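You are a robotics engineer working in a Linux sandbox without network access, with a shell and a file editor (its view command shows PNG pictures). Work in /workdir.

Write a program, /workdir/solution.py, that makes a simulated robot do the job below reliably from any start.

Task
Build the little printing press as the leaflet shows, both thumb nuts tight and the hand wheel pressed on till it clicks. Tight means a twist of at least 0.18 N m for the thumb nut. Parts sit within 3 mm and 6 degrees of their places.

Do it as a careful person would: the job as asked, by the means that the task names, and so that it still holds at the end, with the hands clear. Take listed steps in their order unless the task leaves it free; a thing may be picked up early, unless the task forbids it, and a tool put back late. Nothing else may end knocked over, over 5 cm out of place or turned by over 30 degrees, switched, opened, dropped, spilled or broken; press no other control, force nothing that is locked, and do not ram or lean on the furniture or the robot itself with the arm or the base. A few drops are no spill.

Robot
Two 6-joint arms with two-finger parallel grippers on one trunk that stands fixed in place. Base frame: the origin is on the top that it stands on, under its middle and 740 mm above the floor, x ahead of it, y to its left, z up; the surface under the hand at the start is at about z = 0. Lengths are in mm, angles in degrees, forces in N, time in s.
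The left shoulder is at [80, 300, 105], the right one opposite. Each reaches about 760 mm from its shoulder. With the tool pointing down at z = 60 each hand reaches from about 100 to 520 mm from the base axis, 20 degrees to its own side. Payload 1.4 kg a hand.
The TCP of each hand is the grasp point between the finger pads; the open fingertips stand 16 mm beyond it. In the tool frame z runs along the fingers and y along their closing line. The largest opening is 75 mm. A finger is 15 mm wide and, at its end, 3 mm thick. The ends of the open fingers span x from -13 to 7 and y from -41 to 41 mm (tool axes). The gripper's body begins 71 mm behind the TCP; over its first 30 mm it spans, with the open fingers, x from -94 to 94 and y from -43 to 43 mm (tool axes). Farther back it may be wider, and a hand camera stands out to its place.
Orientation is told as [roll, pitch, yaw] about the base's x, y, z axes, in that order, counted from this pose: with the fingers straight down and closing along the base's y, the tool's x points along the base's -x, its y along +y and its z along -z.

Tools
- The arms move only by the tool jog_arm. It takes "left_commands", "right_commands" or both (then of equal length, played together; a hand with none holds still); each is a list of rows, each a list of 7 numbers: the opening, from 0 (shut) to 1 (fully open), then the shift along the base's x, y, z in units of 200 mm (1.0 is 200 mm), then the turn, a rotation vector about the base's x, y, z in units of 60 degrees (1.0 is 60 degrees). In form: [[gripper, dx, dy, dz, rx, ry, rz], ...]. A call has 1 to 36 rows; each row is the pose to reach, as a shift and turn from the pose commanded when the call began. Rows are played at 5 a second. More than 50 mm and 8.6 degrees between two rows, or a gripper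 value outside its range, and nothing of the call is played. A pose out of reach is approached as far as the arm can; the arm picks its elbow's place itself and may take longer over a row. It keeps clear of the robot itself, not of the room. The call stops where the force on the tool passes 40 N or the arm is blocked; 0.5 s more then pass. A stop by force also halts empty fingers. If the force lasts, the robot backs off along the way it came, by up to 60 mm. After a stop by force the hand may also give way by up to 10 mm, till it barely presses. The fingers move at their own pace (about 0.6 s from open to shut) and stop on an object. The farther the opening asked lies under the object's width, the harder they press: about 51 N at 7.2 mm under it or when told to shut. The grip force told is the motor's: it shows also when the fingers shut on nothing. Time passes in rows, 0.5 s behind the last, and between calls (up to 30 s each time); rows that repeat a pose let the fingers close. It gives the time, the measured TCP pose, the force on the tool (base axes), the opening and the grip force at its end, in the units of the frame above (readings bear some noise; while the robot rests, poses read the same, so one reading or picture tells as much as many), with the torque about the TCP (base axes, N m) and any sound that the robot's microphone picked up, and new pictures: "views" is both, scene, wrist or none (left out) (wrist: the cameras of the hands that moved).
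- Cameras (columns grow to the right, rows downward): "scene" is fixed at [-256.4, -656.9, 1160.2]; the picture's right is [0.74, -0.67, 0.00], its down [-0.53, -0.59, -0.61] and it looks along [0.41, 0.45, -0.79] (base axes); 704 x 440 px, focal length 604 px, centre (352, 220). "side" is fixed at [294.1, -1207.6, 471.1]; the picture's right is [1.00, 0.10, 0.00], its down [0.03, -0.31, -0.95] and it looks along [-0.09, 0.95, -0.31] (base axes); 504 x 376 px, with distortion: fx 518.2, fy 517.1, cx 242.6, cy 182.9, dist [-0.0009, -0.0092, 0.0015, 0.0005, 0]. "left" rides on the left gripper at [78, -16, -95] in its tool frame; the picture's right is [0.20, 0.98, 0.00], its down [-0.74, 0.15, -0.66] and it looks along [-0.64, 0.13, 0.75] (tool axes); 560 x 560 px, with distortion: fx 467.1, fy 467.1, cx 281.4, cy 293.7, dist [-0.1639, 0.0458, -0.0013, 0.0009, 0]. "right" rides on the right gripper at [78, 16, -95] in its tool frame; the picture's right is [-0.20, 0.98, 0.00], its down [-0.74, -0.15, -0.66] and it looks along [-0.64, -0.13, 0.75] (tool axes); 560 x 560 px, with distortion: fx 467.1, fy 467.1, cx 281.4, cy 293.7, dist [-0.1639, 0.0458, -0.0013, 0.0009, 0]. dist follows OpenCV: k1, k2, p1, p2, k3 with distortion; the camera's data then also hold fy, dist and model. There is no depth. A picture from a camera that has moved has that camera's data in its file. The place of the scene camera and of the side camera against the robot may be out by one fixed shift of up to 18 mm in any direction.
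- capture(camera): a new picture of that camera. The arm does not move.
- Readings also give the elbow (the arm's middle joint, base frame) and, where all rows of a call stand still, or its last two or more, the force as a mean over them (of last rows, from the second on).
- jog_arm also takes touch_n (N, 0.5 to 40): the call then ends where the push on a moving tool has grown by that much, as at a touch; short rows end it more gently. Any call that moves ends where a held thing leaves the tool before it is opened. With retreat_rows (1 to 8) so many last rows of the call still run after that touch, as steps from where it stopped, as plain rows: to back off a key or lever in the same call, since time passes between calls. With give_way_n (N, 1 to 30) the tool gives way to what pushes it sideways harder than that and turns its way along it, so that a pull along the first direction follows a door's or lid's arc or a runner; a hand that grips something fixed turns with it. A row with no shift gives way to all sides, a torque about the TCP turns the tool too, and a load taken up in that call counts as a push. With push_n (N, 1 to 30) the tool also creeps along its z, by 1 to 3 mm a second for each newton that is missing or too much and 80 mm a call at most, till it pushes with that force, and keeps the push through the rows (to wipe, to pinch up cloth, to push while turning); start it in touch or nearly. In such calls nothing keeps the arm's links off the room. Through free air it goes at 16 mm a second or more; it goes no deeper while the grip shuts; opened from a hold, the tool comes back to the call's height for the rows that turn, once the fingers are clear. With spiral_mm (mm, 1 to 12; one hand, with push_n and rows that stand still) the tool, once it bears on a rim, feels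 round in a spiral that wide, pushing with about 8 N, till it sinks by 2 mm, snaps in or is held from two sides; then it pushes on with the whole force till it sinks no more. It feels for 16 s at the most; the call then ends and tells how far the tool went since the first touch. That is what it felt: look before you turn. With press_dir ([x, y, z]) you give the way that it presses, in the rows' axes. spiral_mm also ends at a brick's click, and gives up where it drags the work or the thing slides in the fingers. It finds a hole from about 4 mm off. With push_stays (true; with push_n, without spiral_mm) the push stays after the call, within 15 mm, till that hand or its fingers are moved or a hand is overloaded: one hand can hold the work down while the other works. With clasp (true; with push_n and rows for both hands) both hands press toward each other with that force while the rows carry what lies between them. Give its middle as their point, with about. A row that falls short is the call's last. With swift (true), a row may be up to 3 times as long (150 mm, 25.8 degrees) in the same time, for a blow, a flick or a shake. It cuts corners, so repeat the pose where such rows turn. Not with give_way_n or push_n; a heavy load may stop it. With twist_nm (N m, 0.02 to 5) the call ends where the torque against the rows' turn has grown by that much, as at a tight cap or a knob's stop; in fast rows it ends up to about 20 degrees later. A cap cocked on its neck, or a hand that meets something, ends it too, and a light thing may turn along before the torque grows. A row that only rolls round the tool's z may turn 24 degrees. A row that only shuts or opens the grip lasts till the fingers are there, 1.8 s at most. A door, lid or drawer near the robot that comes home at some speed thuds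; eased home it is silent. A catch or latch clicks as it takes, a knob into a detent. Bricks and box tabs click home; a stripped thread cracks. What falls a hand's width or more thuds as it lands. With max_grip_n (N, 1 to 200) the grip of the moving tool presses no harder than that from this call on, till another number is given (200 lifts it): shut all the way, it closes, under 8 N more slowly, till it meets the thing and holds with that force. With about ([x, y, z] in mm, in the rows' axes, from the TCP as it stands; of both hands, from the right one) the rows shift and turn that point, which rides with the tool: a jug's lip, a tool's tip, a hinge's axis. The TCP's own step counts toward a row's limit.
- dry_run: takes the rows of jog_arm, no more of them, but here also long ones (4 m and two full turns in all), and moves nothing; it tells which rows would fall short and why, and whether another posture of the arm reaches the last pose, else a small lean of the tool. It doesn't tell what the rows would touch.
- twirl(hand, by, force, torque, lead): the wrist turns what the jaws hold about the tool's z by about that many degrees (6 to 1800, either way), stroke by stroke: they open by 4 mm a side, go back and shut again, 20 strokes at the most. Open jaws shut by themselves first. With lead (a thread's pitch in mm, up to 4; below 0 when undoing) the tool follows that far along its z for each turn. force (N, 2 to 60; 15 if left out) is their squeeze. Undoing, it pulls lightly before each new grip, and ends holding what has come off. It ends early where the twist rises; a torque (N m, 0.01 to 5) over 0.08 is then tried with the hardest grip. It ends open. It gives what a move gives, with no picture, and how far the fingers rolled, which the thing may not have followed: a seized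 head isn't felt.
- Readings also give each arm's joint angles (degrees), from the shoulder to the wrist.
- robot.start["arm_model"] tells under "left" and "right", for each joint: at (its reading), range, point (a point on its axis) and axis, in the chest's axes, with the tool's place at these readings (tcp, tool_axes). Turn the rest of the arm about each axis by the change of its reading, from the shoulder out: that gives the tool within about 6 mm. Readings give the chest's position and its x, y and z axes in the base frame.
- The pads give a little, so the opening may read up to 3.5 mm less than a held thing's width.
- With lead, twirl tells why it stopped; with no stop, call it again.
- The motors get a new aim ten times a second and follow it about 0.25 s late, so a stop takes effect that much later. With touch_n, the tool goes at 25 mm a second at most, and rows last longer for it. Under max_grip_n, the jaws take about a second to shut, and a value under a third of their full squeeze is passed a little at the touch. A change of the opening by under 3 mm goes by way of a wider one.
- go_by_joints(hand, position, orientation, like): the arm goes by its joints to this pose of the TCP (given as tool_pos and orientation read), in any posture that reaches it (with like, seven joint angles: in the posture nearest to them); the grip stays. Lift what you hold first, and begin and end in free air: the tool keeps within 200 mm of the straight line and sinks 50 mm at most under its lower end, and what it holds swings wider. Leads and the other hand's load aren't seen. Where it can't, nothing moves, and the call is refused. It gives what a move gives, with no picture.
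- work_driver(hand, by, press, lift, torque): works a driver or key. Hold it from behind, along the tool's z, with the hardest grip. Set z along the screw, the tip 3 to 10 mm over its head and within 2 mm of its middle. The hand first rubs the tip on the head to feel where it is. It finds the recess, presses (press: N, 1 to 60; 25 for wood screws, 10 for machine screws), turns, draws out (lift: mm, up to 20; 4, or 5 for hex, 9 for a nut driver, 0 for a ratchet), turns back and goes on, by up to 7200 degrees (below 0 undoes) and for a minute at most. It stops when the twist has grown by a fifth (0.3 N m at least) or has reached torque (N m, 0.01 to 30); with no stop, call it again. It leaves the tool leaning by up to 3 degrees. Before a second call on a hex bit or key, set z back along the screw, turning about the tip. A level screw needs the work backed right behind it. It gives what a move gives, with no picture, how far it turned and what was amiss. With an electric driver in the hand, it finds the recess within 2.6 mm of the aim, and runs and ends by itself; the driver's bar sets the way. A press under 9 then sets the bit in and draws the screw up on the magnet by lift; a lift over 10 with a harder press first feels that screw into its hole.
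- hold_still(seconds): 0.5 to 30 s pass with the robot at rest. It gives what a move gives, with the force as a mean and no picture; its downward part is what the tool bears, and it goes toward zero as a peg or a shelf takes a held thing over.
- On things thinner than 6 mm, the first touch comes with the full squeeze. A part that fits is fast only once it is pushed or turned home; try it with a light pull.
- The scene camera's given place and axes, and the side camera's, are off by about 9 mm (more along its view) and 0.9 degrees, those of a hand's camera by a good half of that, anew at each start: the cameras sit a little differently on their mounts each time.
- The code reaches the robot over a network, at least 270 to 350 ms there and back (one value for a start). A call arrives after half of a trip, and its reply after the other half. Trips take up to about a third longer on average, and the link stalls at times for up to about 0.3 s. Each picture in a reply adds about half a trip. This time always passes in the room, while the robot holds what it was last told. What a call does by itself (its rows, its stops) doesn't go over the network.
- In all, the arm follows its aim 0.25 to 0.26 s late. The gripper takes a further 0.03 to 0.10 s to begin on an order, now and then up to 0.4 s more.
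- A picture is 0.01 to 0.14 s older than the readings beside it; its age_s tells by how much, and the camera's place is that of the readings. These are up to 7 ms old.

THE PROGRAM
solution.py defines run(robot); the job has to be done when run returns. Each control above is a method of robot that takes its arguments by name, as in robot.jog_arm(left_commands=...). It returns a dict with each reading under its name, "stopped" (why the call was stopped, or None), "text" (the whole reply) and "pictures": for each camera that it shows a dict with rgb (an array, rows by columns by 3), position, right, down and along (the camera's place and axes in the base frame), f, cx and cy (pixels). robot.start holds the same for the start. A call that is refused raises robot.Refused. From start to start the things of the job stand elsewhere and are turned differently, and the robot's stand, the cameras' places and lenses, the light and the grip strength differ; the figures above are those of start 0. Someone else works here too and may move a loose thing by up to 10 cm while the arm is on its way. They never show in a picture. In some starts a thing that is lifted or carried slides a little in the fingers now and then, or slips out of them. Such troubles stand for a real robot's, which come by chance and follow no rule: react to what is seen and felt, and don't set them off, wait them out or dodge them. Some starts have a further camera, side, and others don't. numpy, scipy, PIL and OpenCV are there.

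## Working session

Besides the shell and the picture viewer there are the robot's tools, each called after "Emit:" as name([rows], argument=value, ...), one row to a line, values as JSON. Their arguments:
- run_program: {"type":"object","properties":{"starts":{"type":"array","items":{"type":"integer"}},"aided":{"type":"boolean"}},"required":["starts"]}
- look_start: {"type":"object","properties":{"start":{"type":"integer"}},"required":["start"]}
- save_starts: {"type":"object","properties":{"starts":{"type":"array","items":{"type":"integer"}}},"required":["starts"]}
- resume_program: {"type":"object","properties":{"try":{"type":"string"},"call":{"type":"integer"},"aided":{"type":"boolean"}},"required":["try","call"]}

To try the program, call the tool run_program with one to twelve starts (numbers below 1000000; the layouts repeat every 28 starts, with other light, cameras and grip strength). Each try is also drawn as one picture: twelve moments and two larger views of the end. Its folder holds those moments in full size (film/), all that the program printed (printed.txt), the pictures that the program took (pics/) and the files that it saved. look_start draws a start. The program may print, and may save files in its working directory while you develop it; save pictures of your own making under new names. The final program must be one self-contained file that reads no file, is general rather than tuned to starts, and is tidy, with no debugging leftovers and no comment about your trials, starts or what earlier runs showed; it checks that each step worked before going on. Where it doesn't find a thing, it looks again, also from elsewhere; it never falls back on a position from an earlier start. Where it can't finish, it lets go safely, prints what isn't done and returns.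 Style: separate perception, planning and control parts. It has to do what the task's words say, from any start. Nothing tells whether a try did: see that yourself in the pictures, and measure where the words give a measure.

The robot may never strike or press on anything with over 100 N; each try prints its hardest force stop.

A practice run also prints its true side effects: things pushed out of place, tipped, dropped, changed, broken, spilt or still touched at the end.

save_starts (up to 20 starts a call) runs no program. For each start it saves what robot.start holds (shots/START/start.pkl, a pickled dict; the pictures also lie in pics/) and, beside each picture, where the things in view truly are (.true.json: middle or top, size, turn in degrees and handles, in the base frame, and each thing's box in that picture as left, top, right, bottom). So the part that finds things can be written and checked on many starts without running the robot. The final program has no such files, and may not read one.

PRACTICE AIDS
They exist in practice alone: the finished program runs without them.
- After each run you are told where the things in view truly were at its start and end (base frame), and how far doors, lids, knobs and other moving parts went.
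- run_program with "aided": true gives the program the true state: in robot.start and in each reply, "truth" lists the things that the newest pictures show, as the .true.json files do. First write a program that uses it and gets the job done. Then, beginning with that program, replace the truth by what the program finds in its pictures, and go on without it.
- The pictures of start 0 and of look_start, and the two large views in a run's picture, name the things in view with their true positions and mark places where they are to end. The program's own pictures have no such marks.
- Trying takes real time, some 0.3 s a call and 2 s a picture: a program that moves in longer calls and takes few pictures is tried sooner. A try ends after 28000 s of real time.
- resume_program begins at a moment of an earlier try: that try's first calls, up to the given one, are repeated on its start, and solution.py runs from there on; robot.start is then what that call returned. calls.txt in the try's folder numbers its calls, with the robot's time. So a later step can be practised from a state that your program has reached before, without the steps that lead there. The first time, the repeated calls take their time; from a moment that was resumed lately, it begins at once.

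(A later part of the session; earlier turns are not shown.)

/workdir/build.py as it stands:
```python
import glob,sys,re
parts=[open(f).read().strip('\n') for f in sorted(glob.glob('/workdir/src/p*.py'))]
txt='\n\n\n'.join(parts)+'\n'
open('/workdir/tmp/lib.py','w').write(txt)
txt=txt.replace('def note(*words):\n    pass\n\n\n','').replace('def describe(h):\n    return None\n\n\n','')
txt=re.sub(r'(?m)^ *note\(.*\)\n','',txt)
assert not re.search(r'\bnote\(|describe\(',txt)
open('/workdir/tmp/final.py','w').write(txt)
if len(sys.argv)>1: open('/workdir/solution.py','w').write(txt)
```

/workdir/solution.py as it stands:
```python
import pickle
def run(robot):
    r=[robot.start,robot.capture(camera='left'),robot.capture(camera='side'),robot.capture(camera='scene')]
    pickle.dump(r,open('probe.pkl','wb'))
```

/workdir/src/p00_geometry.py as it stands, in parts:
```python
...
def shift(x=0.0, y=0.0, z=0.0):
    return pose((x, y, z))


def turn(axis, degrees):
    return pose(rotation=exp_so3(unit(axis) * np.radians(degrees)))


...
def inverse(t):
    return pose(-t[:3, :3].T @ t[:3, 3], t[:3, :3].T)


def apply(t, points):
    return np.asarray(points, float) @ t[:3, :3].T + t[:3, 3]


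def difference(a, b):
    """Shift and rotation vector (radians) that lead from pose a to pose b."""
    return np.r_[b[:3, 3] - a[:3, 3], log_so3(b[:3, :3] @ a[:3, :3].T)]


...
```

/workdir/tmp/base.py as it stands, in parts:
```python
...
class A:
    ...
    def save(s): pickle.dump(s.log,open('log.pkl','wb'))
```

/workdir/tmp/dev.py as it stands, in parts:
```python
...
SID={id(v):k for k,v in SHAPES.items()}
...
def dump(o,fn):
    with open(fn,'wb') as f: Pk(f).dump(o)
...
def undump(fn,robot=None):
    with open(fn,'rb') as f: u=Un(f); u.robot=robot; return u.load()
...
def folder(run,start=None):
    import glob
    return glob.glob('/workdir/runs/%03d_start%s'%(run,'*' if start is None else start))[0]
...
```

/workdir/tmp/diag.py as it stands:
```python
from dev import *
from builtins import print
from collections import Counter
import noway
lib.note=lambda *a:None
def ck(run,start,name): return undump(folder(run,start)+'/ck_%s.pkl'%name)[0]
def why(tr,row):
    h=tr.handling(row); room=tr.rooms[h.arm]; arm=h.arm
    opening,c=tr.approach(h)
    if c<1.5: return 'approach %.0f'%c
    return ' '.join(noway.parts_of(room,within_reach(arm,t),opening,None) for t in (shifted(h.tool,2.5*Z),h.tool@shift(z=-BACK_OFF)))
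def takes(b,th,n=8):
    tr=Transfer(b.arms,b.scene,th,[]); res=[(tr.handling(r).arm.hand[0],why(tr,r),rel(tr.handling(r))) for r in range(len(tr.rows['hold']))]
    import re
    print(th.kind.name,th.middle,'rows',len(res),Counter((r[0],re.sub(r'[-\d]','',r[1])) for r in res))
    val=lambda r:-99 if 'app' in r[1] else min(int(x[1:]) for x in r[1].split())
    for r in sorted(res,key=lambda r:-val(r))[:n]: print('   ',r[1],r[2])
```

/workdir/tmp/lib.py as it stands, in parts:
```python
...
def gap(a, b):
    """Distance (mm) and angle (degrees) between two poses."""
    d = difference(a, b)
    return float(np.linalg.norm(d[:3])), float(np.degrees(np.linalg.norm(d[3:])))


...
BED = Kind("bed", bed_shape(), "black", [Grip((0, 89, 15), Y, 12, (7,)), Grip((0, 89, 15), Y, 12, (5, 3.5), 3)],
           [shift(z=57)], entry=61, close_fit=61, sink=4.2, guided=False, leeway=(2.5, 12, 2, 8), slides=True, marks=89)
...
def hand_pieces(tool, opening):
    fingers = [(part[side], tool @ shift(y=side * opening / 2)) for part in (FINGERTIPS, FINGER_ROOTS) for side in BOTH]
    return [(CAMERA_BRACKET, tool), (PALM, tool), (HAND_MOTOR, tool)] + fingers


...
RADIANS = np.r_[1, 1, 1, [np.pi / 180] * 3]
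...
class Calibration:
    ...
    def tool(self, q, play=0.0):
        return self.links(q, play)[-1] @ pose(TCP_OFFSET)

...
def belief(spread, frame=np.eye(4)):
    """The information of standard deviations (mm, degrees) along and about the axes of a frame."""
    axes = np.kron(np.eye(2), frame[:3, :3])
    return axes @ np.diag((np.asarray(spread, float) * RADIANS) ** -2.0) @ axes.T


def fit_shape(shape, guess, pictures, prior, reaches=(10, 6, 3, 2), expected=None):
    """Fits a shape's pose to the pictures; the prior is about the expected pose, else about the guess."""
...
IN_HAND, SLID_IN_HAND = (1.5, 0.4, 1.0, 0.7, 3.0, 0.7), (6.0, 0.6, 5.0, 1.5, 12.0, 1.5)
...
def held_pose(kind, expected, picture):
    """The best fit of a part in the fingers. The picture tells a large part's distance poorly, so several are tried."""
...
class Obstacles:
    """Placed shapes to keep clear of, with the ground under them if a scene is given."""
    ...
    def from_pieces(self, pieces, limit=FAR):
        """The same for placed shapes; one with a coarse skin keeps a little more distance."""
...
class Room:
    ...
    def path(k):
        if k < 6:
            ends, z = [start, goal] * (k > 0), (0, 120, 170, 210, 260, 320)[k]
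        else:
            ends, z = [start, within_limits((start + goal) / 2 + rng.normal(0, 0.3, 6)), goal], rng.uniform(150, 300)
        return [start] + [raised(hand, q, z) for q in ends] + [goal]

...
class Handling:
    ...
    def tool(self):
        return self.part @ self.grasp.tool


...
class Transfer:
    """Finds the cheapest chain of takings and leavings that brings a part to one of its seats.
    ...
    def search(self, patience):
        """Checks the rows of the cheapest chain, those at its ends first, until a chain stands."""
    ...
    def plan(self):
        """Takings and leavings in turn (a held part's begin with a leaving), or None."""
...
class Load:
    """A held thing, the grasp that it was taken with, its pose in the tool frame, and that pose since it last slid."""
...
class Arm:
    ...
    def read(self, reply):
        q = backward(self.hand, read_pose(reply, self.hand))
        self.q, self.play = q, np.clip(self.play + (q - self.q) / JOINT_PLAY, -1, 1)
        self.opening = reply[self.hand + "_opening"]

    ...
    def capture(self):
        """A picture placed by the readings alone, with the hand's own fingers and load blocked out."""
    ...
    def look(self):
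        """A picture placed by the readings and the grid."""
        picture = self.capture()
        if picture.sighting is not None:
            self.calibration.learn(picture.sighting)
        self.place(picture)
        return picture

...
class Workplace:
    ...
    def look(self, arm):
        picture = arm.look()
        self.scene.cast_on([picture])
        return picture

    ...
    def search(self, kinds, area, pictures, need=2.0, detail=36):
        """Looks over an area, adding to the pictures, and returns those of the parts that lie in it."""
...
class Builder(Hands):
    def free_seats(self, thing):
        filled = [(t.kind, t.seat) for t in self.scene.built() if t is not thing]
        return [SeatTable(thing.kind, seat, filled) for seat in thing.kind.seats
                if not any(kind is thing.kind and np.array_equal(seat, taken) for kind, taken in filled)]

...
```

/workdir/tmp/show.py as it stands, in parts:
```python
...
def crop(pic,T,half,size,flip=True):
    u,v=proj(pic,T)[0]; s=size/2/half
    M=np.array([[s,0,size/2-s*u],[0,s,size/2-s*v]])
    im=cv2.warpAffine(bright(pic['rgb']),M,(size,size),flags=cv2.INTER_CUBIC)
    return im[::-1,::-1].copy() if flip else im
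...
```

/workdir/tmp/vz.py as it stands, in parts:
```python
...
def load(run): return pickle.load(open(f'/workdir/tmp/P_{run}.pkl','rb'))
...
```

Emit:
resume_program(try="037_start224", call=211, aided=true)

```text
start 224: the program ran to its end; ended at 563 s after 3 calls; force stops 0; side effects: rp bed is still touched; picture: runs/039_start224/film.png
truly, at the start (base frame, mm): press frame middle [300.0, 75.0, 73.0], turned -180.0 degrees; brass lower bearing middle [114.0, -2.0, 15.0], turned -21.0 degrees; white upper bearing middle [359.0, -168.0, 26.0], turned 154.0 degrees; brass lower bearing middle [302.0, 461.0, 18.0], turned 3.0 degrees; white upper bearing middle [234.0, -293.0, 26.0], turned -142.0 degrees; steel roller middle [210.0, 219.0, 22.0], turned 179.0 degrees; black rubber roller middle [205.0, -191.0, 22.0], turned 179.0 degrees; press bed middle [346.0, 365.0, 25.0], turned 92.0 degrees; red felt pad middle [359.0, 272.0, 16.0], turned -91.0 degrees; teal top bridge middle [381.0, -318.0, 18.0], turned -91.0 degrees; thumb nut middle [115.0, -92.0, 10.0], turned 51.0 degrees; thumb nut middle [322.0, -405.0, 14.0], turned 103.0 degrees; red hand wheel middle [256.0, -363.0, 33.0], turned -1.0 degrees; grey work board middle [396.0, 17.0, 7.0], turned -91.0 degrees; leaflet middle [554.0, 14.0, 139.0], turned -91.0 degrees; yellow t-shirt middle [351.0, -689.0, 33.0]
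truly, at the end (base frame, mm): press frame middle [303.0, 77.0, 73.0], turned 178.0 degrees; brass lower bearing middle [257.0, 78.0, 42.0], turned -2.0 degrees; white upper bearing middle [359.0, -168.0, 26.0], turned 154.0 degrees; brass lower bearing middle [349.0, 75.0, 42.0], turned 178.0 degrees; white upper bearing middle [234.0, -293.0, 26.0], turned -142.0 degrees; steel roller middle [304.0, 77.0, 47.0], turned -92.0 degrees; black rubber roller middle [205.0, -191.0, 22.0], turned 179.0 degrees; press bed middle [309.0, 90.0, 144.0], turned -2.0 degrees; red felt pad middle [360.0, 272.0, 16.0], turned -91.0 degrees; teal top bridge middle [381.0, -318.0, 18.0], turned -91.0 degrees; thumb nut middle [115.0, -92.0, 10.0], turned 51.0 degrees; thumb nut middle [322.0, -405.0, 14.0], turned 103.0 degrees; red hand wheel middle [256.0, -363.0, 33.0], turned -1.0 degrees; grey work board middle [396.0, 17.0, 7.0], turned -91.0 degrees; leaflet middle [555.0, 14.0, 139.0], turned -91.0 degrees; yellow t-shirt middle [351.0, -689.0, 33.0]
```

```bash
cd /workdir && python3 build.py x >/dev/null; python3 - <<'E'
import pickle,numpy as np
from PIL import Image
r=pickle.load(open('runs/039_start224/probe.pkl','rb'))
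print({k:v for k,v in r[0].items() if k.startswith('left')})
for t in r[-1]['truth']:
    if 'bed' in t['name'] or 'frame' in t['name']: print({k:v for k,v in t.items() if k not in('box',)})
a=Image.fromarray(r[1]['pictures']['left']['rgb']); s=Image.fromarray(r[2]['pictures']['side']['rgb']).crop((150,80,350,280)).resize((560,560),Image.LANCZOS); c=Image.fromarray(r[3]['pictures']['scene']['rgb']).crop((270,100,450,280)).resize((560,560),Image.LANCZOS)
W=Image.new('RGB',(1680,560)); [W.paste(m,(560*i,0)) for i,m in enumerate((a,s,c))]; W.save('tmp/m224.png')
E
ls runs/039_start224/pics | head -20; grep -n -A16 'def held_pose\|def frame_as_seen\|def fit_unless_moved' src/p55_finding.py; grep -n 'ENOUGH_OF_FRAME =' src/*.py; grep -n -A12 'def bed_shape\|def frame_shape' src/p16_parts.py; sed -n '/^class Kind/,/^FRAME/p' src/p16_parts.py
```

```text
{'left_tool_pos': [317.5, 181.8, 151.1], 'left_orientation': [-5.7, 6.5, 1.7], 'left_contact_force': [-5.6, -0.6, -2.9], 'left_moment': [0.25, 0.03, -0.53], 'left_opening': 11.6, 'left_grasp_force': 50.6, 'left_joint angles': [17.4, 15.2, 0.0, 83.0, 86.1, 82.5, 19.1], 'left_elbow': [144.2, 271.1, 360.2], "left joints allow a turn about the tool's z of": [150.0, -100.0]}
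{'name': 'press frame', 'centre': [303.0, 77.0, 73.0], 'size': [140.0, 130.0, 134.0], 'yaw': 178.0, 'tilt': 0, 'foot_top_z': [6.0, 140.0]}
{'name': 'press bed', 'centre': [309.0, 90.0, 144.0], 'size': [78.0, 190.0, 22.0], 'yaw': -2.0, 'tilt': 11, 'foot_top_z': [117.0, 171.0]}
254_left.json
254_left.png
255_side.json
255_side.png
256_scene.json
256_scene.png
238:def held_pose(kind, expected, picture):
239-    """The best fit of a part in the fingers. The picture tells a large part's distance poorly, so several are tried."""
240-    tool = picture.tool
241-    fit = fit_unless_moved(kind.shape, expected, [picture], belief(IN_HAND, tool), belief(SLID_IN_HAND, tool))
242-    if kind.small:
243-        return fit
244-    along, prior = unit(tool[:3, 3] - picture.pose[:3, 3]), belief(2 * np.array(IN_HAND), tool)
245-    starts = [pose(distance * along) @ tool @ turn(Y, angle) @ inverse(tool) @ fit.pose
246-              for distance, angle in itertools.product((-5, -2.5, 0, 2.5), (-3, 0, 3))]
247-    best = max((fit_shape(kind.shape, t, [picture], prior, (5, 3, 2), expected) for t in starts), key=lambda f: f.score)
248-    return best if best.score > max(fit.score + 0.03, SURELY_FOUND) else fit
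249-
250-
251-def standing_pose(frame, _scene, pictures):
252-    """The best fit of the frame, which may have been pushed along the board. The less shows, the less it is moved."""
253-    support = sum(len(outline(FRAME.shape, frame.pose, p).points) for p in pictures)
254-    if support < ENOUGH_OF_FRAME:
--
261:def frame_as_seen(scene, picture):
262-    """The fit of the frame to one picture, whose camera may point a little otherwise than is thought."""
263-    frame = scene.frame.pose
264-    fit = standing_pose(scene.frame, scene, [picture])
265-    if fit.score < 0.62 and fit.support > MUCH_OF_FRAME:
266-        swings = carried(picture.pose, frame)
267-        prior = np.linalg.inv(np.linalg.inv(belief(FRAME_STILL)) + swings @ swings.T)
268-        turned = fit_around(FRAME.shape, frame, [picture], prior)
269-        fit = turned if turned.score > fit.score + 0.08 else fit
270-    return fit
271-
272-
273-def strayed_poses(kind, seat, frame, pictures):
274-    """Rough poses of a part that lies somewhere in the press, lengthwise of its seat or above it."""
275-    reach = np.array([10, 10 if kind.small else 50])
276-    offsets = itertools.product(*(np.arange(-r, r + 1, 2.5) for r in reach), np.arange(0, kind.entry + 3, 5))
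277-    poses = [frame @ turn(Z, yaw) @ seat for yaw in ((0,) if kind.small else (0, 6, -6))]
94:def frame_shape():
95-    solids = [box(69.7, 64.8, (0, 11.8), 2.0, "teal"), box(31, (-65.3, -64), (1, 11), 0, "yellow")]
96-    for a in BOTH:
97-        x = (a * POST_X - 5.9, a * POST_X + 5.9)
98-        solids += [box(x, 31.8, (11, 23.8), 0.3, "teal"), box(31.7, (a * 47.4, a * 56.6), (49.6, 57), 1.0)]
99-        for b in BOTH:
100-            solids += [box(x, (b * 8.5, b * 31.8), (12, POST_TOP), 1.6, "teal"),
101-                       cylinder(2, 2.85, (117, 133.7 if a != b else 123.7), (a * POST_X, b * STUD_Y), 0.7),
102-                       cylinder(2, 3.9, (11, 50), (a * 25, b * 52))]
103-    return Shape(solids, step=3.0)
104-
105-
106-def bearing_solids(height, paint):
--
130:def bed_shape():
131-    handles = [box(21.8, (s * 83.2, s * 94.9), (5.7, 21.7), 1.5, "black") for s in BOTH]
132-    return Shape([box(38.9, 94.9, (0, 5.7), 0.8)] + handles, step=2.5)
133-
134-
135-def bridge_shape():
136-    bars = [box((s * 36.6, s * 55.4), 31.9, (0, 7.8), 0.3, "teal") for s in BOTH]
137-    holes = [edge for a in BOTH for b in BOTH for level, facing in ((0, -1), (7.8, 1))
138-             for edge in rim(2, 3.75, level, facing, (a * POST_X, b * STUD_Y))]
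139-    return Shape(bars + [box(36.6, 12.9, (0, 7.8), 0.3, "teal")], holes, step=2.0)
140-
141-
142-def nut_shape():
class Kind:
    """A kind of part. Its seats are poses in the frame, reached along the direction opposite to way_out."""
    name: str
    shape: Shape
    colour: str
    grips: list
    seats: list = ()
    entry: float = 0.0              # distance from the seat at which it first has to be in line
    close_fit: float = None         # distance from the seat at which the close fit begins
    sink: float = 3.0               # how far it sinks into the close fit before it surely is in
    drop: float = 4.0               # distance from the seat at which it may be let go
    guided: bool = True             # whether the frame leads it all the way to its seat
    leeway: tuple = (2, 2, 2, 4)    # how far from its seat it may be found along x, y and z, and at what angle
    slides: bool = False            # whether it lies loose in its seat, so that it can be slid into place
    lies_on: "Kind" = None          # the flat part that bears it there
    chocks: float = 0.0             # room for what keeps it from rolling where it is first found
    alike: tuple = HALF_TURN        # turns that leave it as it is
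    round_about: np.ndarray = None
    ups: tuple = (Z,)               # its axes that can point up when it rests, the usual one first
    way_out: np.ndarray = field(default_factory=Z.copy)
    marks: float = 0.0              # how far to either side of its middle it stands out most
    lookalikes: tuple = ()          # moves that leave it nearly as it is

    @property
    def middle(self):
        return self.shape.middle

    @property
    def nose(self):
        """The point that goes first into the frame."""
        return self.middle - self.way_out * (self.middle - self.shape.low)

    @property
    def radius(self):
        return self.shape.radius

    @property
    def small(self):
        return self.radius < 40

    @property
    def skim(self):
        """How near the fingertips may come to the ground; for a thin part they touch it."""
        return 0.8 if (self.shape.high - self.shape.low).min() > 5 else -0.6

    @cached_property
    def symmetries(self):
        rolls = SAME if self.round_about is None else [turn(self.round_about, a) for a in range(0, 360, 15)]
        return np.array([roll @ t for roll in rolls for t in self.alike])

    def standing(self, up):
        """Its pose when it rests at the origin with this axis up."""
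        t = pose(rotation=swing(up, Z))
        middle, lowest = apply(t, self.middle), apply(t, self.shape.corners)[:, 2].min()
        return shift(-middle[0], -middle[1], -lowest) @ t

    def nearest(self, t, reference):
        """Pose t, turned in a way that leaves the part as it is, as near as can be to the reference."""
        options = [t @ s for s in self.alike]
        if self.round_about is not None:
            axes = [o[:3, :3] @ self.round_about for o in options]
            options = [pose(o[:3, 3], swing(reference[:3, :3] @ self.round_about, axis) @ reference[:3, :3])
                       for o, axis in zip(options, axes)]
        return min(options, key=lambda o: gap(o, reference)[1])


def frame_shape():
    solids = [box(69.7, 64.8, (0, 11.8), 2.0, "teal"), box(31, (-65.3, -64), (1, 11), 0, "yellow")]
    for a in BOTH:
        x = (a * POST_X - 5.9, a * POST_X + 5.9)
        solids += [box(x, 31.8, (11, 23.8), 0.3, "teal"), box(31.7, (a * 47.4, a * 56.6), (49.6, 57), 1.0)]
        for b in BOTH:
            solids += [box(x, (b * 8.5, b * 31.8), (12, POST_TOP), 1.6, "teal"),
                       cylinder(2, 2.85, (117, 133.7 if a != b else 123.7), (a * POST_X, b * STUD_Y), 0.7),
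                       cylinder(2, 3.9, (11, 50), (a * 25, b * 52))]
    return Shape(solids, step=3.0)


def bearing_solids(height, paint):
    """An H section with a notch for the shaft in its top."""
    floor, solids = height - 11, []
    for x, y in (((-9.4, -6.5), 13.9), ((6.5, 9.4), 13.9), ((-6.5, 6.5), 7.9)):
        solids.append(box(x, y, (0, floor), 0.2, paint))
        ear = np.array([(5.4, floor), (y, floor), (y, height), (7.45, height), (5.4, height - 5)])
        solids += [prism(0, ear * (s, 1), x, 0.2, paint) for s in BOTH]
    return solids


def brass_shape():
    lips = [prism(2, np.array([(6.5, 7.9), (-6.5, 7.9), (6.5, 13)]) * s, (22.7, 22.9), 0, "yellow") for s in BOTH]
    return Shape(bearing_solids(22.9, "yellow") + lips, step=1.0)


def white_shape():
    return Shape([s.moved(shift(z=39.9) @ turn(X, 180)) for s in bearing_solids(39.9, "white")], step=1.2)


def roller_shape(shaft_end, paint):
    return Shape([cylinder(0, 16, (-35.6, 35.6), bevel=2.0, paint=paint),
                  cylinder(0, 5, (-57.6, shaft_end), bevel=0.8)], step=2.0)


def bed_shape():
    handles = [box(21.8, (s * 83.2, s * 94.9), (5.7, 21.7), 1.5, "black") for s in BOTH]
    return Shape([box(38.9, 94.9, (0, 5.7), 0.8)] + handles, step=2.5)


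def bridge_shape():
    bars = [box((s * 36.6, s * 55.4), 31.9, (0, 7.8), 0.3, "teal") for s in BOTH]
    holes = [edge for a in BOTH for b in BOTH for level, facing in ((0, -1), (7.8, 1))
             for edge in rim(2, 3.75, level, facing, (a * POST_X, b * STUD_Y))]
    return Shape(bars + [box(36.6, 12.9, (0, 7.8), 0.3, "teal")], holes, step=2.0)


def nut_shape():
    return Shape([cylinder(2, 12.5, (5.6, 15.7), bevel=0.9, paint="yellow"), cylinder(2, 7.2, (0, 6), paint="yellow")],
                 rim(2, 3.35, 15.7, 1) + rim(2, 3.35, 0, -1), step=1.0)


def wheel_shape():
    return Shape([cylinder(0, 27.4, (8.2, 24.2), bevel=1.4, paint="red"),
                  cylinder(0, 10.8, (0, 9), bevel=0.3, paint="red")], rim(0, 5.3, 0, -1))


def skew_grips(height):
    """Grips over two opposite upright edges of a bearing."""
    lines = [apply(turn(Z, angle), X) for angle in (30, 60, -30, -60)]
    return [Grip((0, 0, height), line, round(np.abs(line) @ (18.8, 27.8, 0)), (7,), 4, skew=True) for line in lines]


FRAME = Kind("frame", frame_shape(), "teal", [], alike=SAME)
```

View /workdir/tmp/m224.png

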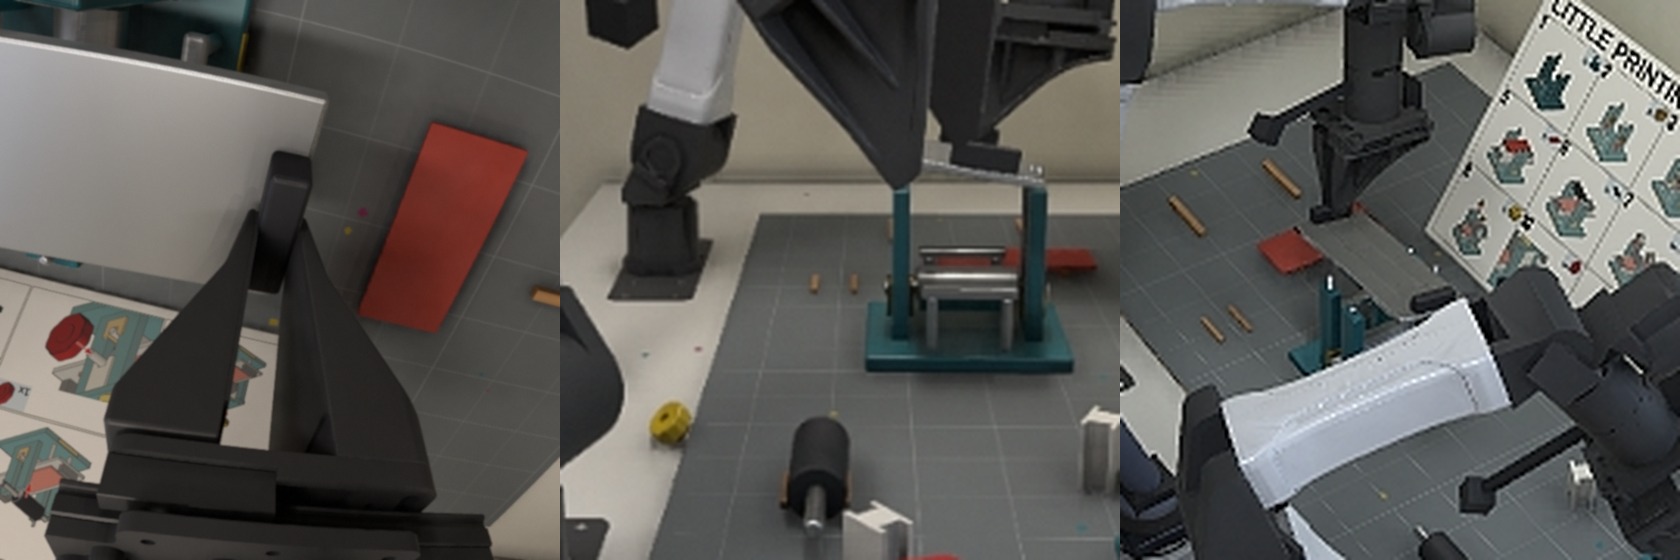

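```bash
cd /workdir && cat > tmp/probe.py <<'E'
import pickle
def run(robot):
    r=[robot.start,robot.capture(camera='left'),robot.capture(camera='side'),robot.capture(camera='scene')]
    pickle.dump(r,open('probe.pkl','wb'))
E
cp tmp/probe.py solution.py; cat tmp/tru.py | head -50; cat src/p40_fitting.py; grep -n 'IN_HAND\|SURELY_FOUND =\|OF_FRAME.*=' src/p5*.py | head; grep -l 'bed does not go in' runs/0[23]*/dev.txt; ls -d runs/03[0-8]*/P | wc -l
```

```text
import sys,pickle,time; sys.path.insert(0,'/workdir/tmp')
from lib import *
np.set_printoptions(precision=2,suppress=True,linewidth=200)
NAMES={'press frame':FRAME,'brass lower bearing':BRASS,'white upper bearing':WHITE,'steel roller':STEEL,'black rubber roller':BLACK,'press bed':BED,'red felt pad':PAD,'teal top bridge':BRIDGE,'thumb nut':NUT,'red hand wheel':WHEEL}
OFF={FRAME:shift(z=-67),BRASS:shift(z=-11.6),WHITE:shift(z=-20),NUT:shift(z=-8),STEEL:turn(Z,90),BLACK:turn(Z,90)@shift(-10),BRIDGE:shift(z=-4),PAD:shift(z=-2),BED:shift(z=-11),WHEEL:turn(Z,-90)@shift(-12.5)}
def truth_things(tr,W=np.eye(4)):
    return [Thing(NAMES[t['name']],W@shift(*t['centre'])@turn(Z,t['yaw'])@OFF[NAMES[t['name']]]) for t in tr if t['name'] in NAMES]
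def board_pose(tr):
    b=[t for t in tr if t['name']=='grey work board'][0]; return shift(*b['centre'][:2],0)@turn(Z,b['yaw']+90)
def seed(scene,tr,W):
    scene.things=truth_things(tr,W); B=W@board_pose(tr); c=B[:2,3]
    scene.board=np.array([c-(270,460),c+(270,460)])
    scene.fixtures=[(MAST,W),(LEAFLET,B@shift(66,0,6))]
    scene.rests=[(t.kind,t.pose) for t in scene.things if t.kind in (STEEL,BLACK,PAD,BRIDGE,WHEEL,BED)]
    scene.wood=np.array([apply(B,(x,y,0))[:2] for x in (-102,22) for y in range(325,400,4)])
    wall=max(645,apply(board_pose(tr),[(-270,460,0),(270,460,0)])[:,1].max()+72); right=min([scene.board[0,1]-95]+[t.middle[1]-120 for t in scene.things])
    scene.bounds=[(block((-10,400),1200,(0,900)),shift(scene.board[1,0])),(block(900,(-15,400),(0,900)),W@shift(y=wall)),(block((130,900),(-600,0),(0,130)),shift(y=right))]
class FakeRobot:
    def __init__(s,n): s.start=pickle.load(open(f'/workdir/shots/{n}/start.pkl','rb'))
def fake(n):
    r=FakeRobot(n); arms=[Arm(r,h) for h in SIDES]; arms[0].other,arms[1].other=arms[1],arms[0]
    tr=pickle.load(open('/workdir/tmp/T.pkl','rb'))[n]; B=board_pose(tr); W=turn(Z,-heading(B))
    for a in arms:
        foot=arm_base(a.hand); a.calibration.values[:2]=(apply(W,foot)-foot)[:2]; a.calibration.values[5]=-heading(B); a.q=a.rest=a.parking
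    sc=Scene(); seed(sc,tr,W); return arms,sc
def rel(h):
    t=h.tool; return f"{h.arm.hand[0]} tcp{t[:3,3].round()} lean{angle_between(t[:3,2],-Z):.0f} w{h.grasp.width} q{np.degrees(h.arm.calibration.joints(t)).round()} g{h.grasp.tool[:3,3].round()}"
# =============================================================================
# PERCEPTION: fitting solid models to the edges in pictures
# =============================================================================

@dataclass
class Outline:
    """The points of a model's edges that a picture should show."""
    points: np.ndarray
    pixels: np.ndarray
    normal: np.ndarray
    slopes: np.ndarray
    contour: np.ndarray


def outline(shape, t, picture, creases=True):
    """The visible edge points of a shape at pose t, and how its shift and turn move them across the edge."""
    eye = apply(inverse(t), picture.pose[:3, 3])
    view = unit(eye - shape.points)
    f1, f2, along = ((view * v).sum(1) for v in (shape.n1, shape.n2, shape.tangent))
    facing = (f1 * f2 < 0) | (shape.crease & creases & (np.minimum(f1, f2) > 0))
    chosen = np.flatnonzero(facing & (np.abs(along) < 0.97))
    points, tangent, n1, n2 = shape.points[chosen], shape.tangent[chosen], shape.n1[chosen], shape.n2[chosen]
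    view, contour = view[chosen], (f1 * f2 < 0)[chosen]
    across = unit(np.cross(tangent, view))
    across *= np.where((across * (n1 + n2)).sum(1) < 0, -1.0, 1.0)[:, None]
    rounded = np.where(contour[:, None], across, unit(n1 + n2)) - (n1 + n2) / (1 + (n1 * n2).sum(1))[:, None]
    world = apply(t, points + shape.bevel[chosen, None] * rounded)
    across, tangent = across @ t[:3, :3].T, tangent @ t[:3, :3].T
    pixels, ahead, aside = picture.project(np.stack([world, world + 0.1 * tangent, world + 0.1 * across]))
    normal = unit((ahead - pixels) @ [[0, 1], [-1, 0]])
    scale = ((aside - pixels) * normal).sum(1) * 10
    normal, scale = normal * np.sign(scale)[:, None], np.abs(scale)
    keep = np.flatnonzero(picture.frames(pixels, 4))
    keep = keep[~shape.hides(eye, points[keep], -0.15)]
    keep = keep[~picture.hides(world[keep], but=(shape, t))]
    slopes = np.c_[across, np.cross(world - t[:3, 3], across)] * scale[:, None]
    return Outline(world[keep], pixels[keep], normal[keep], slopes[keep], contour[keep])


def edge_peaks(picture, line, reach):
    """The three clearest edges across each outline point: their offsets (pixels) and strengths (0 to 1)."""
    step = 0.5 if reach < 5 else 1.0
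    offsets = np.arange(-reach - 1.5 * step, reach + 2 * step, step)
    across = line.pixels[:, None] + offsets[:, None] * line.normal[:, None]
    along = (line.normal @ [[0, 1], [-1, 0]])[:, None]
    profile = sum(sample(picture.smooth, across + d * along) for d in (-1.5, 0, 1.5)) / 3
    change = np.diff(profile, axis=1) / step
    grey = change.mean(2, keepdims=True)
    level = profile.mean((1, 2))[:, None] + 20
    strength = np.sqrt(grey[..., 0] ** 2 + 3 * ((change - grey) ** 2).sum(2)) / level
    before, here, after = strength[:, :-2], strength[:, 1:-1], strength[:, 2:]
    place = (offsets[1:-2] + step / 2) + step * (after - before) / np.maximum(2 * (2 * here - before - after), 1e-9)
    clear = np.where((here > before) & (here >= after), np.maximum(here - 0.008, 0), 0)
    best = np.argsort(-clear, axis=1)[:, :3]
    clear = np.take_along_axis(clear, best, 1)
    worth = clear / (clear + 0.015) * np.sqrt(clear / (clear[:, :1] + 1e-9))
    return np.where(clear > 0, np.take_along_axis(place, best, 1), 0.0), worth


@dataclass
class Fit:
    """A fitted pose, the share of its outline that the pictures bear out, and how many outline points they show."""
    pose: np.ndarray
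    score: float = 0.0
    support: int = 0
    in_doubt: bool = False


def belief(spread, frame=np.eye(4)):
    """The information of standard deviations (mm, degrees) along and about the axes of a frame."""
    axes = np.kron(np.eye(2), frame[:3, :3])
    return axes @ np.diag((np.asarray(spread, float) * RADIANS) ** -2.0) @ axes.T


def fit_shape(shape, guess, pictures, prior, reaches=(10, 6, 3, 2), expected=None):
    """Fits a shape's pose to the pictures; the prior is about the expected pose, else about the guess."""
    expected = guess if expected is None else expected
    t, result = guess, Fit(guess)
    for reach in reaches:
        lines = [(p, outline(shape, t, p)) for p in pictures]
        lines = [(p, line) for p, line in lines if len(line.points) > 3]
        if sum(len(line.points) for _, line in lines) < 16:
            return Fit(guess)
        offsets, worth = (np.vstack(a) for a in zip(*[edge_peaks(p, line, reach) for p, line in lines]))
        slopes = np.vstack([line.slopes for _, line in lines])
        trust = np.concatenate([np.where(line.contour, 1.0, 0.4) for _, line in lines])
        density = min(1.0, 150 * len(lines) / len(slopes))
        step, pull = np.zeros(6), prior @ difference(t, expected)
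        for width in reach * np.array([0.8, 0.6, 0.45, 0.35, 0.3]):
            miss = offsets - (slopes @ step)[:, None]
            chance = worth * np.exp(-0.5 * (miss / width) ** 2)
            chance *= (trust / (chance.sum(1) + 0.25))[:, None] * density / (0.3 + width) ** 2
            information = (slopes.T * chance.sum(1)) @ slopes + prior
            step = np.linalg.solve(information, slopes.T @ (chance * offsets).sum(1) + pull)
        t = displaced(t, step)
        borne = (worth * np.exp(-0.5 * ((offsets - (slopes @ step)[:, None]) / 0.9) ** 2)).max(1)
        result = Fit(t, float(borne @ trust / trust.sum()), len(slopes))
    return result


def fit_around(shape, expected, pictures, prior, enough=0.62):
    """Fits from the expected pose and, unless that is borne out well, from starts spread around it."""
    best = fit_shape(shape, expected, pictures, prior)
    if best.score < enough:
        units = RADIANS * np.repeat([1, 2.5], 3)
        values, axes = np.linalg.eigh(np.linalg.inv(prior) / np.outer(units, units))
        for k, times in itertools.product((-1, -2, -3), (1.3, -1.3)):
            step = times * np.sqrt(values[k]) * axes[:, k] * units
            fit = fit_shape(shape, displaced(expected, step), pictures, prior, (14, 8, 4, 2), expected)
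            best = fit if fit.score > best.score + 0.02 else best
    return best


def fit_unless_moved(shape, expected, pictures, narrow, wide, enough=0.62):
    """Fits with a narrow prior, and with a wide one if that fails and the wide one does clearly better."""
    fit = fit_around(shape, expected, pictures, narrow, enough)
    moved = fit_around(shape, expected, pictures, wide) if fit.score < 0.5 else fit
    return moved if moved.score > fit.score + 0.06 + 5 / (moved.support + 1) else fit
src/p55_finding.py:10:FOUND, WELL_SEEN, SURELY_FOUND = 0.4, 0.42, 0.6     # scores of fits
src/p55_finding.py:11:ENOUGH_OF_FRAME, MUCH_OF_FRAME = 60, 150            # outline points
src/p55_finding.py:13:IN_HAND, SLID_IN_HAND = (1.5, 0.4, 1.0, 0.7, 3.0, 0.7), (6.0, 0.6, 5.0, 1.5, 12.0, 1.5)
src/p55_finding.py:241:    fit = fit_unless_moved(kind.shape, expected, [picture], belief(IN_HAND, tool), belief(SLID_IN_HAND, tool))
src/p55_finding.py:244:    along, prior = unit(tool[:3, 3] - picture.pose[:3, 3]), belief(2 * np.array(IN_HAND), tool)
50
```

Emit:
resume_program(try="037_start224", call=203, aided=true)

```text
start 224: the program ran to its end; ended at 542 s after 3 calls; force stops 0; side effects: rp bed is still touched; picture: runs/040_start224/film.png
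truly, at the start (base frame, mm): press frame middle [300.0, 75.0, 73.0], turned -180.0 degrees; brass lower bearing middle [114.0, -2.0, 15.0], turned -21.0 degrees; white upper bearing middle [359.0, -168.0, 26.0], turned 154.0 degrees; brass lower bearing middle [302.0, 461.0, 18.0], turned 3.0 degrees; white upper bearing middle [234.0, -293.0, 26.0], turned -142.0 degrees; steel roller middle [210.0, 219.0, 22.0], turned 179.0 degrees; black rubber roller middle [205.0, -191.0, 22.0], turned 179.0 degrees; press bed middle [346.0, 365.0, 25.0], turned 92.0 degrees; red felt pad middle [359.0, 272.0, 16.0], turned -91.0 degrees; teal top bridge middle [381.0, -318.0, 18.0], turned -91.0 degrees; thumb nut middle [115.0, -92.0, 10.0], turned 51.0 degrees; thumb nut middle [322.0, -405.0, 14.0], turned 103.0 degrees; red hand wheel middle [256.0, -363.0, 33.0], turned -1.0 degrees; grey work board middle [396.0, 17.0, 7.0], turned -91.0 degrees; leaflet middle [554.0, 14.0, 139.0], turned -91.0 degrees; yellow t-shirt middle [351.0, -689.0, 33.0]
truly, at the end (base frame, mm): press frame middle [300.0, 75.0, 73.0], turned -180.0 degrees; brass lower bearing middle [253.0, 75.0, 42.0], turned 0.0 degrees; white upper bearing middle [359.0, -168.0, 26.0], turned 154.0 degrees; brass lower bearing middle [346.0, 75.0, 42.0], turned 180.0 degrees; white upper bearing middle [234.0, -293.0, 26.0], turned -142.0 degrees; steel roller middle [300.0, 75.0, 47.0], turned -90.0 degrees; black rubber roller middle [204.0, -191.0, 22.0], turned 179.0 degrees; press bed middle [296.0, 75.0, 141.0], turned -1.0 degrees; red felt pad middle [359.0, 272.0, 16.0], turned -91.0 degrees; teal top bridge middle [381.0, -318.0, 18.0], turned -91.0 degrees; thumb nut middle [115.0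, -92.0, 10.0], turned 51.0 degrees; thumb nut middle [322.0, -405.0, 14.0], turned 103.0 degrees; red hand wheel middle [256.0, -363.0, 33.0], turned -1.0 degrees; grey work board middle [396.0, 17.0, 7.0], turned -91.0 degrees; leaflet middle [554.0, 14.0, 139.0], turned -91.0 degrees; yellow t-shirt middle [351.0, -689.0, 33.0]
```

```bash
cd /workdir && export OMP_NUM_THREADS=1 && python3 build.py x >/dev/null; cat > tmp/s2.py <<'E'
import sys; sys.path.insert(0,'/workdir/tmp')
from diag import *
def load_probe(run):
    r=pickle.load(open(folder(run)+'/probe.pkl','rb'))
    b=ck(38,224,'steel0'); bed=[t for t in b.scene.things if t.kind is BED][0]
    h=Transfer(b.arms,b.scene,bed,b.free_seats(bed)).plan()[0]; arm=h.arm; bed.lying=False
    class Rb:
        def capture(s,camera): return r[1]
    arm.robot=Rb(); arm.read(r[0]); arm.other.read(r[0]); held=inverse(h.grasp.tool); arm.load=Load(bed,h.grasp,held,held)
    p=b.look(arm); return r,b,arm,p,held
if __name__=='__main__':
  for run in (40,39):
    r,b,arm,p,held=load_probe(run)
    print({k:v for k,v in r[0].items() if k in('left_tool_pos','left_orientation','left_joint angles')},[{k:t[k] for k in('centre','yaw','tilt','foot_top_z')} for t in r[-1]['truth'] if 'bed' in t['name']])
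    W=inverse(b.W)
    e=p.tool@held
    for k in range(4):
        f=held_pose(BED,e,p); e=f.pose; L=inverse(p.tool)@e
        print(' fit %.2f %d'%(f.score,f.support),(difference(held,L)/RADIANS).round(1),'mid',apply(W@e,BED.middle).round(1),'normal',np.degrees((W@e)[:2,2]).round(1),'own %.1f'%Obstacles([(BED.shape,L)]).from_pieces(hand_pieces(np.eye(4),19),5))
    res=[]
    for a in range(-24,10,3):
      for dx in (-6,-3,0,3,6):
        for dz in (-3,0,3,6):
            s=p.tool@shift(dx,0,dz+10)@turn(Y,a)@shift(z=-10)@held
            f=fit_shape(BED.shape,s,[p],belief(SLID_IN_HAND,p.tool),(5,3,2)); res.append(f)
    seen=[]
    for f in sorted(res,key=lambda f:-f.score):
        if any(gap(f.pose,o)[0]<1.5 and gap(f.pose,o)[1]<2 for o in seen): continue
        seen.append(f.pose); e=f.pose; L=inverse(p.tool)@e
        print('   alt %.2f %d'%(f.score,f.support),(difference(held,L)/RADIANS).round(1),'mid',apply(W@e,BED.middle).round(1),'normal',np.degrees((W@e)[:2,2]).round(1),'own %.1f'%Obstacles([(BED.shape,L)]).from_pieces(hand_pieces(np.eye(4),19),5))
        if len(seen)>6: break
E
python3 tmp/s2.py
```

```text
{'left_tool_pos': [300.6, 166.5, 152.7], 'left_orientation': [-2.5, 5.4, 1.5], 'left_joint angles': [22.5, 12.9, 0.0, 85.1, 85.9, 85.5, 24.0]} [{'centre': [296.0, 75.0, 141.0], 'yaw': -1.0, 'tilt': 8, 'foot_top_z': [119.0, 162.0]}]
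 fit 0.78 148 [ 4.3 -0.6  1.1 -0.5 -1.6  0.1] mid [296.1  75.4 144.4] normal [9.8 3.3] own 2.6
 fit 0.77 148 [ 4.3 -0.6  1.2 -0.6 -1.6  0.1] mid [296.1  75.4 144.3] normal [9.8 3.2] own 2.6
 fit 0.77 148 [ 4.3 -0.6  1.1 -0.5 -1.6  0.1] mid [296.1  75.4 144.4] normal [9.9 3.2] own 2.6
 fit 0.77 148 [ 4.3 -0.6  1.1 -0.5 -1.6  0.1] mid [296.1  75.4 144.4] normal [9.8 3.3] own 2.6
   alt 0.77 148 [ 4.3 -0.6  1.1 -0.5 -1.6  0.1] mid [296.1  75.4 144.4] normal [9.8 3.3] own 2.6
   alt 0.76 144 [ 2.9 -0.1  3.9 -0.3 -3.6  0.2] mid [296.9  75.7 141.5] normal [7.8 3.5] own 3.7
   alt 0.72 151 [-1.9  1.3 11.  -0.4 -6.2  0.2] mid [300.8  76.5 134.1] normal [5.3 3.4] own 2.7
   alt 0.71 149 [-0.5  0.6  7.9 -0.2 -3.9  0.3] mid [300.   76.1 137.2] normal [7.6 3.6] own 3.3
   alt 0.68 134 [ -4.2   1.6   5.3  -4.4 -26.8  -0.1] mid [299.6  76.4 139.3] normal [-15.1  -0.4] own -0.4
   alt 0.66 141 [ 1.7 -0.3  3.5 -0.3 -0.7  0.2] mid [298.7  75.5 141.8] normal [10.7  3.4] own 3.6
   alt 0.64 140 [-0.3  0.1  5.6 -0.4 -0.5  0.1] mid [300.6  75.7 139.5] normal [10.9  3.3] own 3.9
{'left_tool_pos': [317.5, 181.8, 151.1], 'left_orientation': [-5.7, 6.5, 1.7], 'left_joint angles': [17.4, 15.2, 0.0, 83.0, 86.1, 82.5, 19.1]} [{'centre': [309.0, 90.0, 144.0], 'yaw': -2.0, 'tilt': 11, 'foot_top_z': [117.0, 171.0]}]
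 fit 0.76 146 [ 6.1 -0.2  2.  -1.  -1.   1.1] mid [311.5  90.3 147.1] normal [11.3  5.9] own 2.8
 fit 0.76 147 [ 6.  -0.2  2.1 -1.1 -1.   1. ] mid [311.6  90.3 146.9] normal [11.2  5.7] own 2.8
 fit 0.76 147 [ 6.  -0.2  2.1 -1.1 -1.   1. ] mid [311.5  90.3 146.9] normal [11.3  5.8] own 2.8
 fit 0.76 147 [ 6.  -0.2  2.1 -1.1 -1.   1. ] mid [311.5  90.3 146.9] normal [11.3  5.7] own 2.8
   alt 0.77 146 [ 4.7  0.2  4.7 -0.8 -2.9  1.1] mid [312.3  90.5 144.2] normal [9.4 6.1] own 3.6
   alt 0.70 146 [ 1.3  1.   8.8 -0.9 -3.1  1.1] mid [315.3  90.7 139.8] normal [9.2 6. ] own 3.1
   alt 0.67 152 [-0.9  1.6 13.   0.6 -6.9  1.5] mid [316.4  91.  135.5] normal [5.5 7.5] own 2.0
   alt 0.67 146 [  1.2   0.5   2.1  -2.5 -12.8   0.9] mid [314.1  90.8 146.6] normal [-0.4  4.6] own 0.0
   alt 0.66 143 [ 1.3  0.4  6.7 -1.  -0.1  1. ] mid [316.   90.3 141.8] normal [12.2  5.8] own 3.7
   alt 0.64 148 [ 3.9 -0.4  1.8 -1.5  3.1  0.8] mid [314.5  90.1 146.9] normal [15.3  5.3] own 1.6
   alt 0.62 104 [ -2.6   1.2  11.   -1.9 -26.5   1.3] mid [314.6  90.4 137.1] normal [-14.    5.2] own 3.2
```

```bash
cd /workdir && export OMP_NUM_THREADS=1 && cat > tmp/h1.py <<'E'
"""Index of pictures with a held part, grouped into holds."""
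import sys,glob,re; sys.path.insert(0,'/workdir/tmp')
from diag import *
out=[]
for d in sorted(glob.glob('runs/03[0-8]*/P')):
    run,start=map(int,re.findall(r'\d+',d)); seq=None
    for l in open(d[:-1]+'dev.txt'):
        if ' closed ' in l: seq=None
        m=re.search(r' p(\d+) in hand ([\d.]+) (\d+) \[(.*)\]',l)
        if m and os.path.exists(d+'/%03d.pkl'%int(m[1])):
            if seq is None:
                try: k=SID.get(id(undump(d+'/%03d.pkl'%int(m[1]))['held'][-1][0]))
                except Exception as e: k=None
                seq=dict(run=run,start=start,kind=k,pics=[]); out.append(seq)
            seq['pics'].append((int(m[1]),float(m[2]),int(m[3]),np.array(m[4].split(),float)))
pickle.dump(out,open('tmp/H.pkl','wb'))
print(Counter(s['kind'] for s in out),Counter(s['run'] for s in out))
for k in ('bed','bridge','felt pad','hand wheel','steel roller','black roller'):
    a=np.array([np.abs(p[3]) for s in out if s['kind']==k for p in s['pics']]); print(k,len(a),'pitch change pct',np.percentile(a[:,4],[50,90,97,100]).round(1))
E
python3 tmp/h1.py; cat tmp/v1.py; sed -n 1,14p src/p55_finding.py; sed -n '/^class Picture/,/^def /p' src/p20_camera.py
```

```text
Counter({'brass bearing': 113, 'white bearing': 108, 'thumb nut': 91, 'felt pad': 83, 'steel roller': 66, 'bed': 63, 'black roller': 55, 'bridge': 55, 'hand wheel': 55}) Counter({32: 195, 31: 171, 30: 158, 36: 140, 38: 25})
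bed 249 pitch change pct [0.2 1.8 3.3 9.8]
bridge 175 pitch change pct [0.  0.4 0.8 3.4]
felt pad 308 pitch change pct [ 0.1  0.9  3.7 13.4]
hand wheel 213 pitch change pct [0.3 1.8 3.1 5. ]
steel roller 227 pitch change pct [0.3 1.2 2.2 4.4]
black roller 208 pitch change pct [0.2 1.  1.4 3.6]
from diag import *
from vz import *
run,st,name=int(sys.argv[1]),int(sys.argv[2]),sys.argv[3]
b=ck(run,st,name); ims=[]
for n in map(int,sys.argv[4:]):
    p=getpic(run,n,st); p.occluders=[]
    items=[(FRAME.shape,b.scene.frame.pose)]+[(s,p.tool@t) for s,t in p.held[2:]]
    ims.append(label(view(p,None,size=560,items=items,half=280,px=(280,280)),n))
sheet(ims,min(3,len(ims)))
# =============================================================================
# PERCEPTION: finding the board, the leaflet and the parts
# =============================================================================

BOARD_SIZE = np.array([540.0, 920.0])
LEAFLET_WIDTH = 420.0
LEAFLET = Shape([prism(1, [(-3, 0), (210, 0), (140, 270), (125, 270)], (-215, 215))], step=5000)
NAME_PLATE = np.array([(x, -66.0, z) for x in range(-24, 25, 4) for z in (4, 8)])
ORIENTATIONS = 8
FOUND, WELL_SEEN, SURELY_FOUND = 0.4, 0.42, 0.6     # scores of fits
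ENOUGH_OF_FRAME, MUCH_OF_FRAME = 60, 150            # outline points
# How far (mm, degrees) a held part, or the frame, may be from where it is thought to be.
IN_HAND, SLID_IN_HAND = (1.5, 0.4, 1.0, 0.7, 3.0, 0.7), (6.0, 0.6, 5.0, 1.5, 12.0, 1.5)
RESTING = (3, 3, 0.2, 0.3, 0.3, 3)
class Picture:
    """One picture, its lens and the camera's pose (right, down, along) in the world."""

    def __init__(self, data):
        self.rgb = np.ascontiguousarray(data["rgb"])
        self.height, self.width = self.rgb.shape[:2]
        self.focal = np.array([data["f"], data.get("fy", data["f"])], float)
        self.centre = np.array([data["cx"], data["cy"]], float) - 0.5
        self.dist = np.array(data.get("dist", np.zeros(5)), float)
        axes = np.array([data["right"], data["down"], data["along"]], float).T
        self.pose = pose(data["position"], nearest_rotation(axes))
        self.blocked = np.zeros((self.height, self.width), bool)
        self.occluders = []
        self.grey = np.zeros(3)         # the log colour that the board has for this camera

    @property
    def smooth(self):
        return smoothed(self)

    @property
    def log(self):
        return np.log(self.smooth + 10)

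    def pixels(self, points):
        """Pixels of points given in the camera's frame; far outside for those not in view."""
        z = np.maximum(points[..., 2], 1e-3)
        x, y = points[..., 0] / z, points[..., 1] / z
        k1, k2, p1, p2, k3 = self.dist
        r2 = np.minimum(x * x + y * y, 4.0)
        s = 1 + r2 * (k1 + r2 * (k2 + r2 * k3))
        u = x * s + 2 * p1 * x * y + p2 * (r2 + 2 * x * x)
        v = y * s + p1 * (r2 + 2 * y * y) + 2 * p2 * x * y
        return np.clip(np.stack([u, v], -1) * self.focal + self.centre, -5000, 5000)

    def project(self, points):
        return self.pixels(apply(inverse(self.pose), points))

    def rays(self, pixels):
        """Rays in the camera's frame, with z = 1."""
        k = np.array([[self.focal[0], 0, self.centre[0]], [0, self.focal[1], self.centre[1]], [0, 0, 1]])
        flat = np.asarray(pixels, float).reshape(-1, 1, 2)
        xy = cv2.undistortPointsIter(flat, k, self.dist, None, None, (cv2.TERM_CRITERIA_COUNT, 12, 0))
        return np.c_[xy.reshape(-1, 2), np.ones(len(flat))]

    def on_level(self, pixels, z):
        """Where the rays through these pixels meet the level plane at height z."""
        d = self.rays(pixels) @ self.pose[:3, :3].T
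        return self.pose[:3, 3] + d * ((z - self.pose[2, 3]) / np.minimum(d[:, 2], -1e-3))[:, None]

    def silhouette(self, shape, t, paint=None):
        """The pixels that a shape covers, or its solids of one paint."""
        mask = np.zeros((self.height, self.width), np.uint8)
        for solid in shape.solids:
            if paint in (None, solid.paint):
                ends = np.array([edge[:2] for edge in solid.edges])
                points = apply(inverse(self.pose) @ t, np.vstack([ends[:, 0], ends[:, 1], ends.mean(1)]))
                if points[:, 2].min() > 10:
                    cv2.fillConvexPoly(mask, cv2.convexHull(self.pixels(points).round().astype(np.int32)), 1)
        return mask

    def block(self, pieces, margin):
        """Marks what placed shapes cover, and so many pixels around it, as not to be looked at."""
        covered = sum((self.silhouette(shape, t) for shape, t in pieces), self.blocked * np.uint8(0))
        self.blocked = self.blocked | (cv2.dilate(covered, np.ones((2 * margin + 1,) * 2, np.uint8)) > 0)

    def hides(self, points, margin=0.0, but=(None, None)):
        """Which points lie behind the picture's occluders; a placed shape is not counted against itself."""
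        hidden, eye = np.zeros(len(points), bool), self.pose[:3, 3]
        if len(points):
            middle = (points.min(0) + points.max(0)) / 2
            spread = np.linalg.norm(points.max(0) - middle) + margin
            for shape, t, swell in self.occluders:
                own_eye, own_middle = (np.array([eye, middle]) - t[:3, 3]) @ t[:3, :3]
                if shape.near_sight(own_eye, own_middle, spread) and not (shape is but[0] and gap(t, but[1])[0] < 15):
                    hidden |= shape.hides(own_eye, (points - t[:3, 3]) @ t[:3, :3], swell + margin)
        return hidden

    def frames(self, pixels, margin):
        return ((pixels >= margin) & (pixels <= np.array([self.width, self.height]) - 1 - margin)).all(-1)

    def meets(self, shape, t):
        """Whether a placed shape may be in view."""
        corners = apply(inverse(self.pose) @ t, shape.corners)
        return bool((corners[:, 2:] * 0.8 > np.c_[corners[:, :2], -corners[:, :2]]).any(0).all())

    def sees(self, pixels, margin=3):
        u, v = np.moveaxis(np.clip(pixels.round().astype(int), 0, [self.width - 1, self.height - 1]), -1, 0)
        return self.frames(pixels, margin) & ~self.blocked[v, u]


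@lru_cache(maxsize=6)
def smoothed(picture):
```

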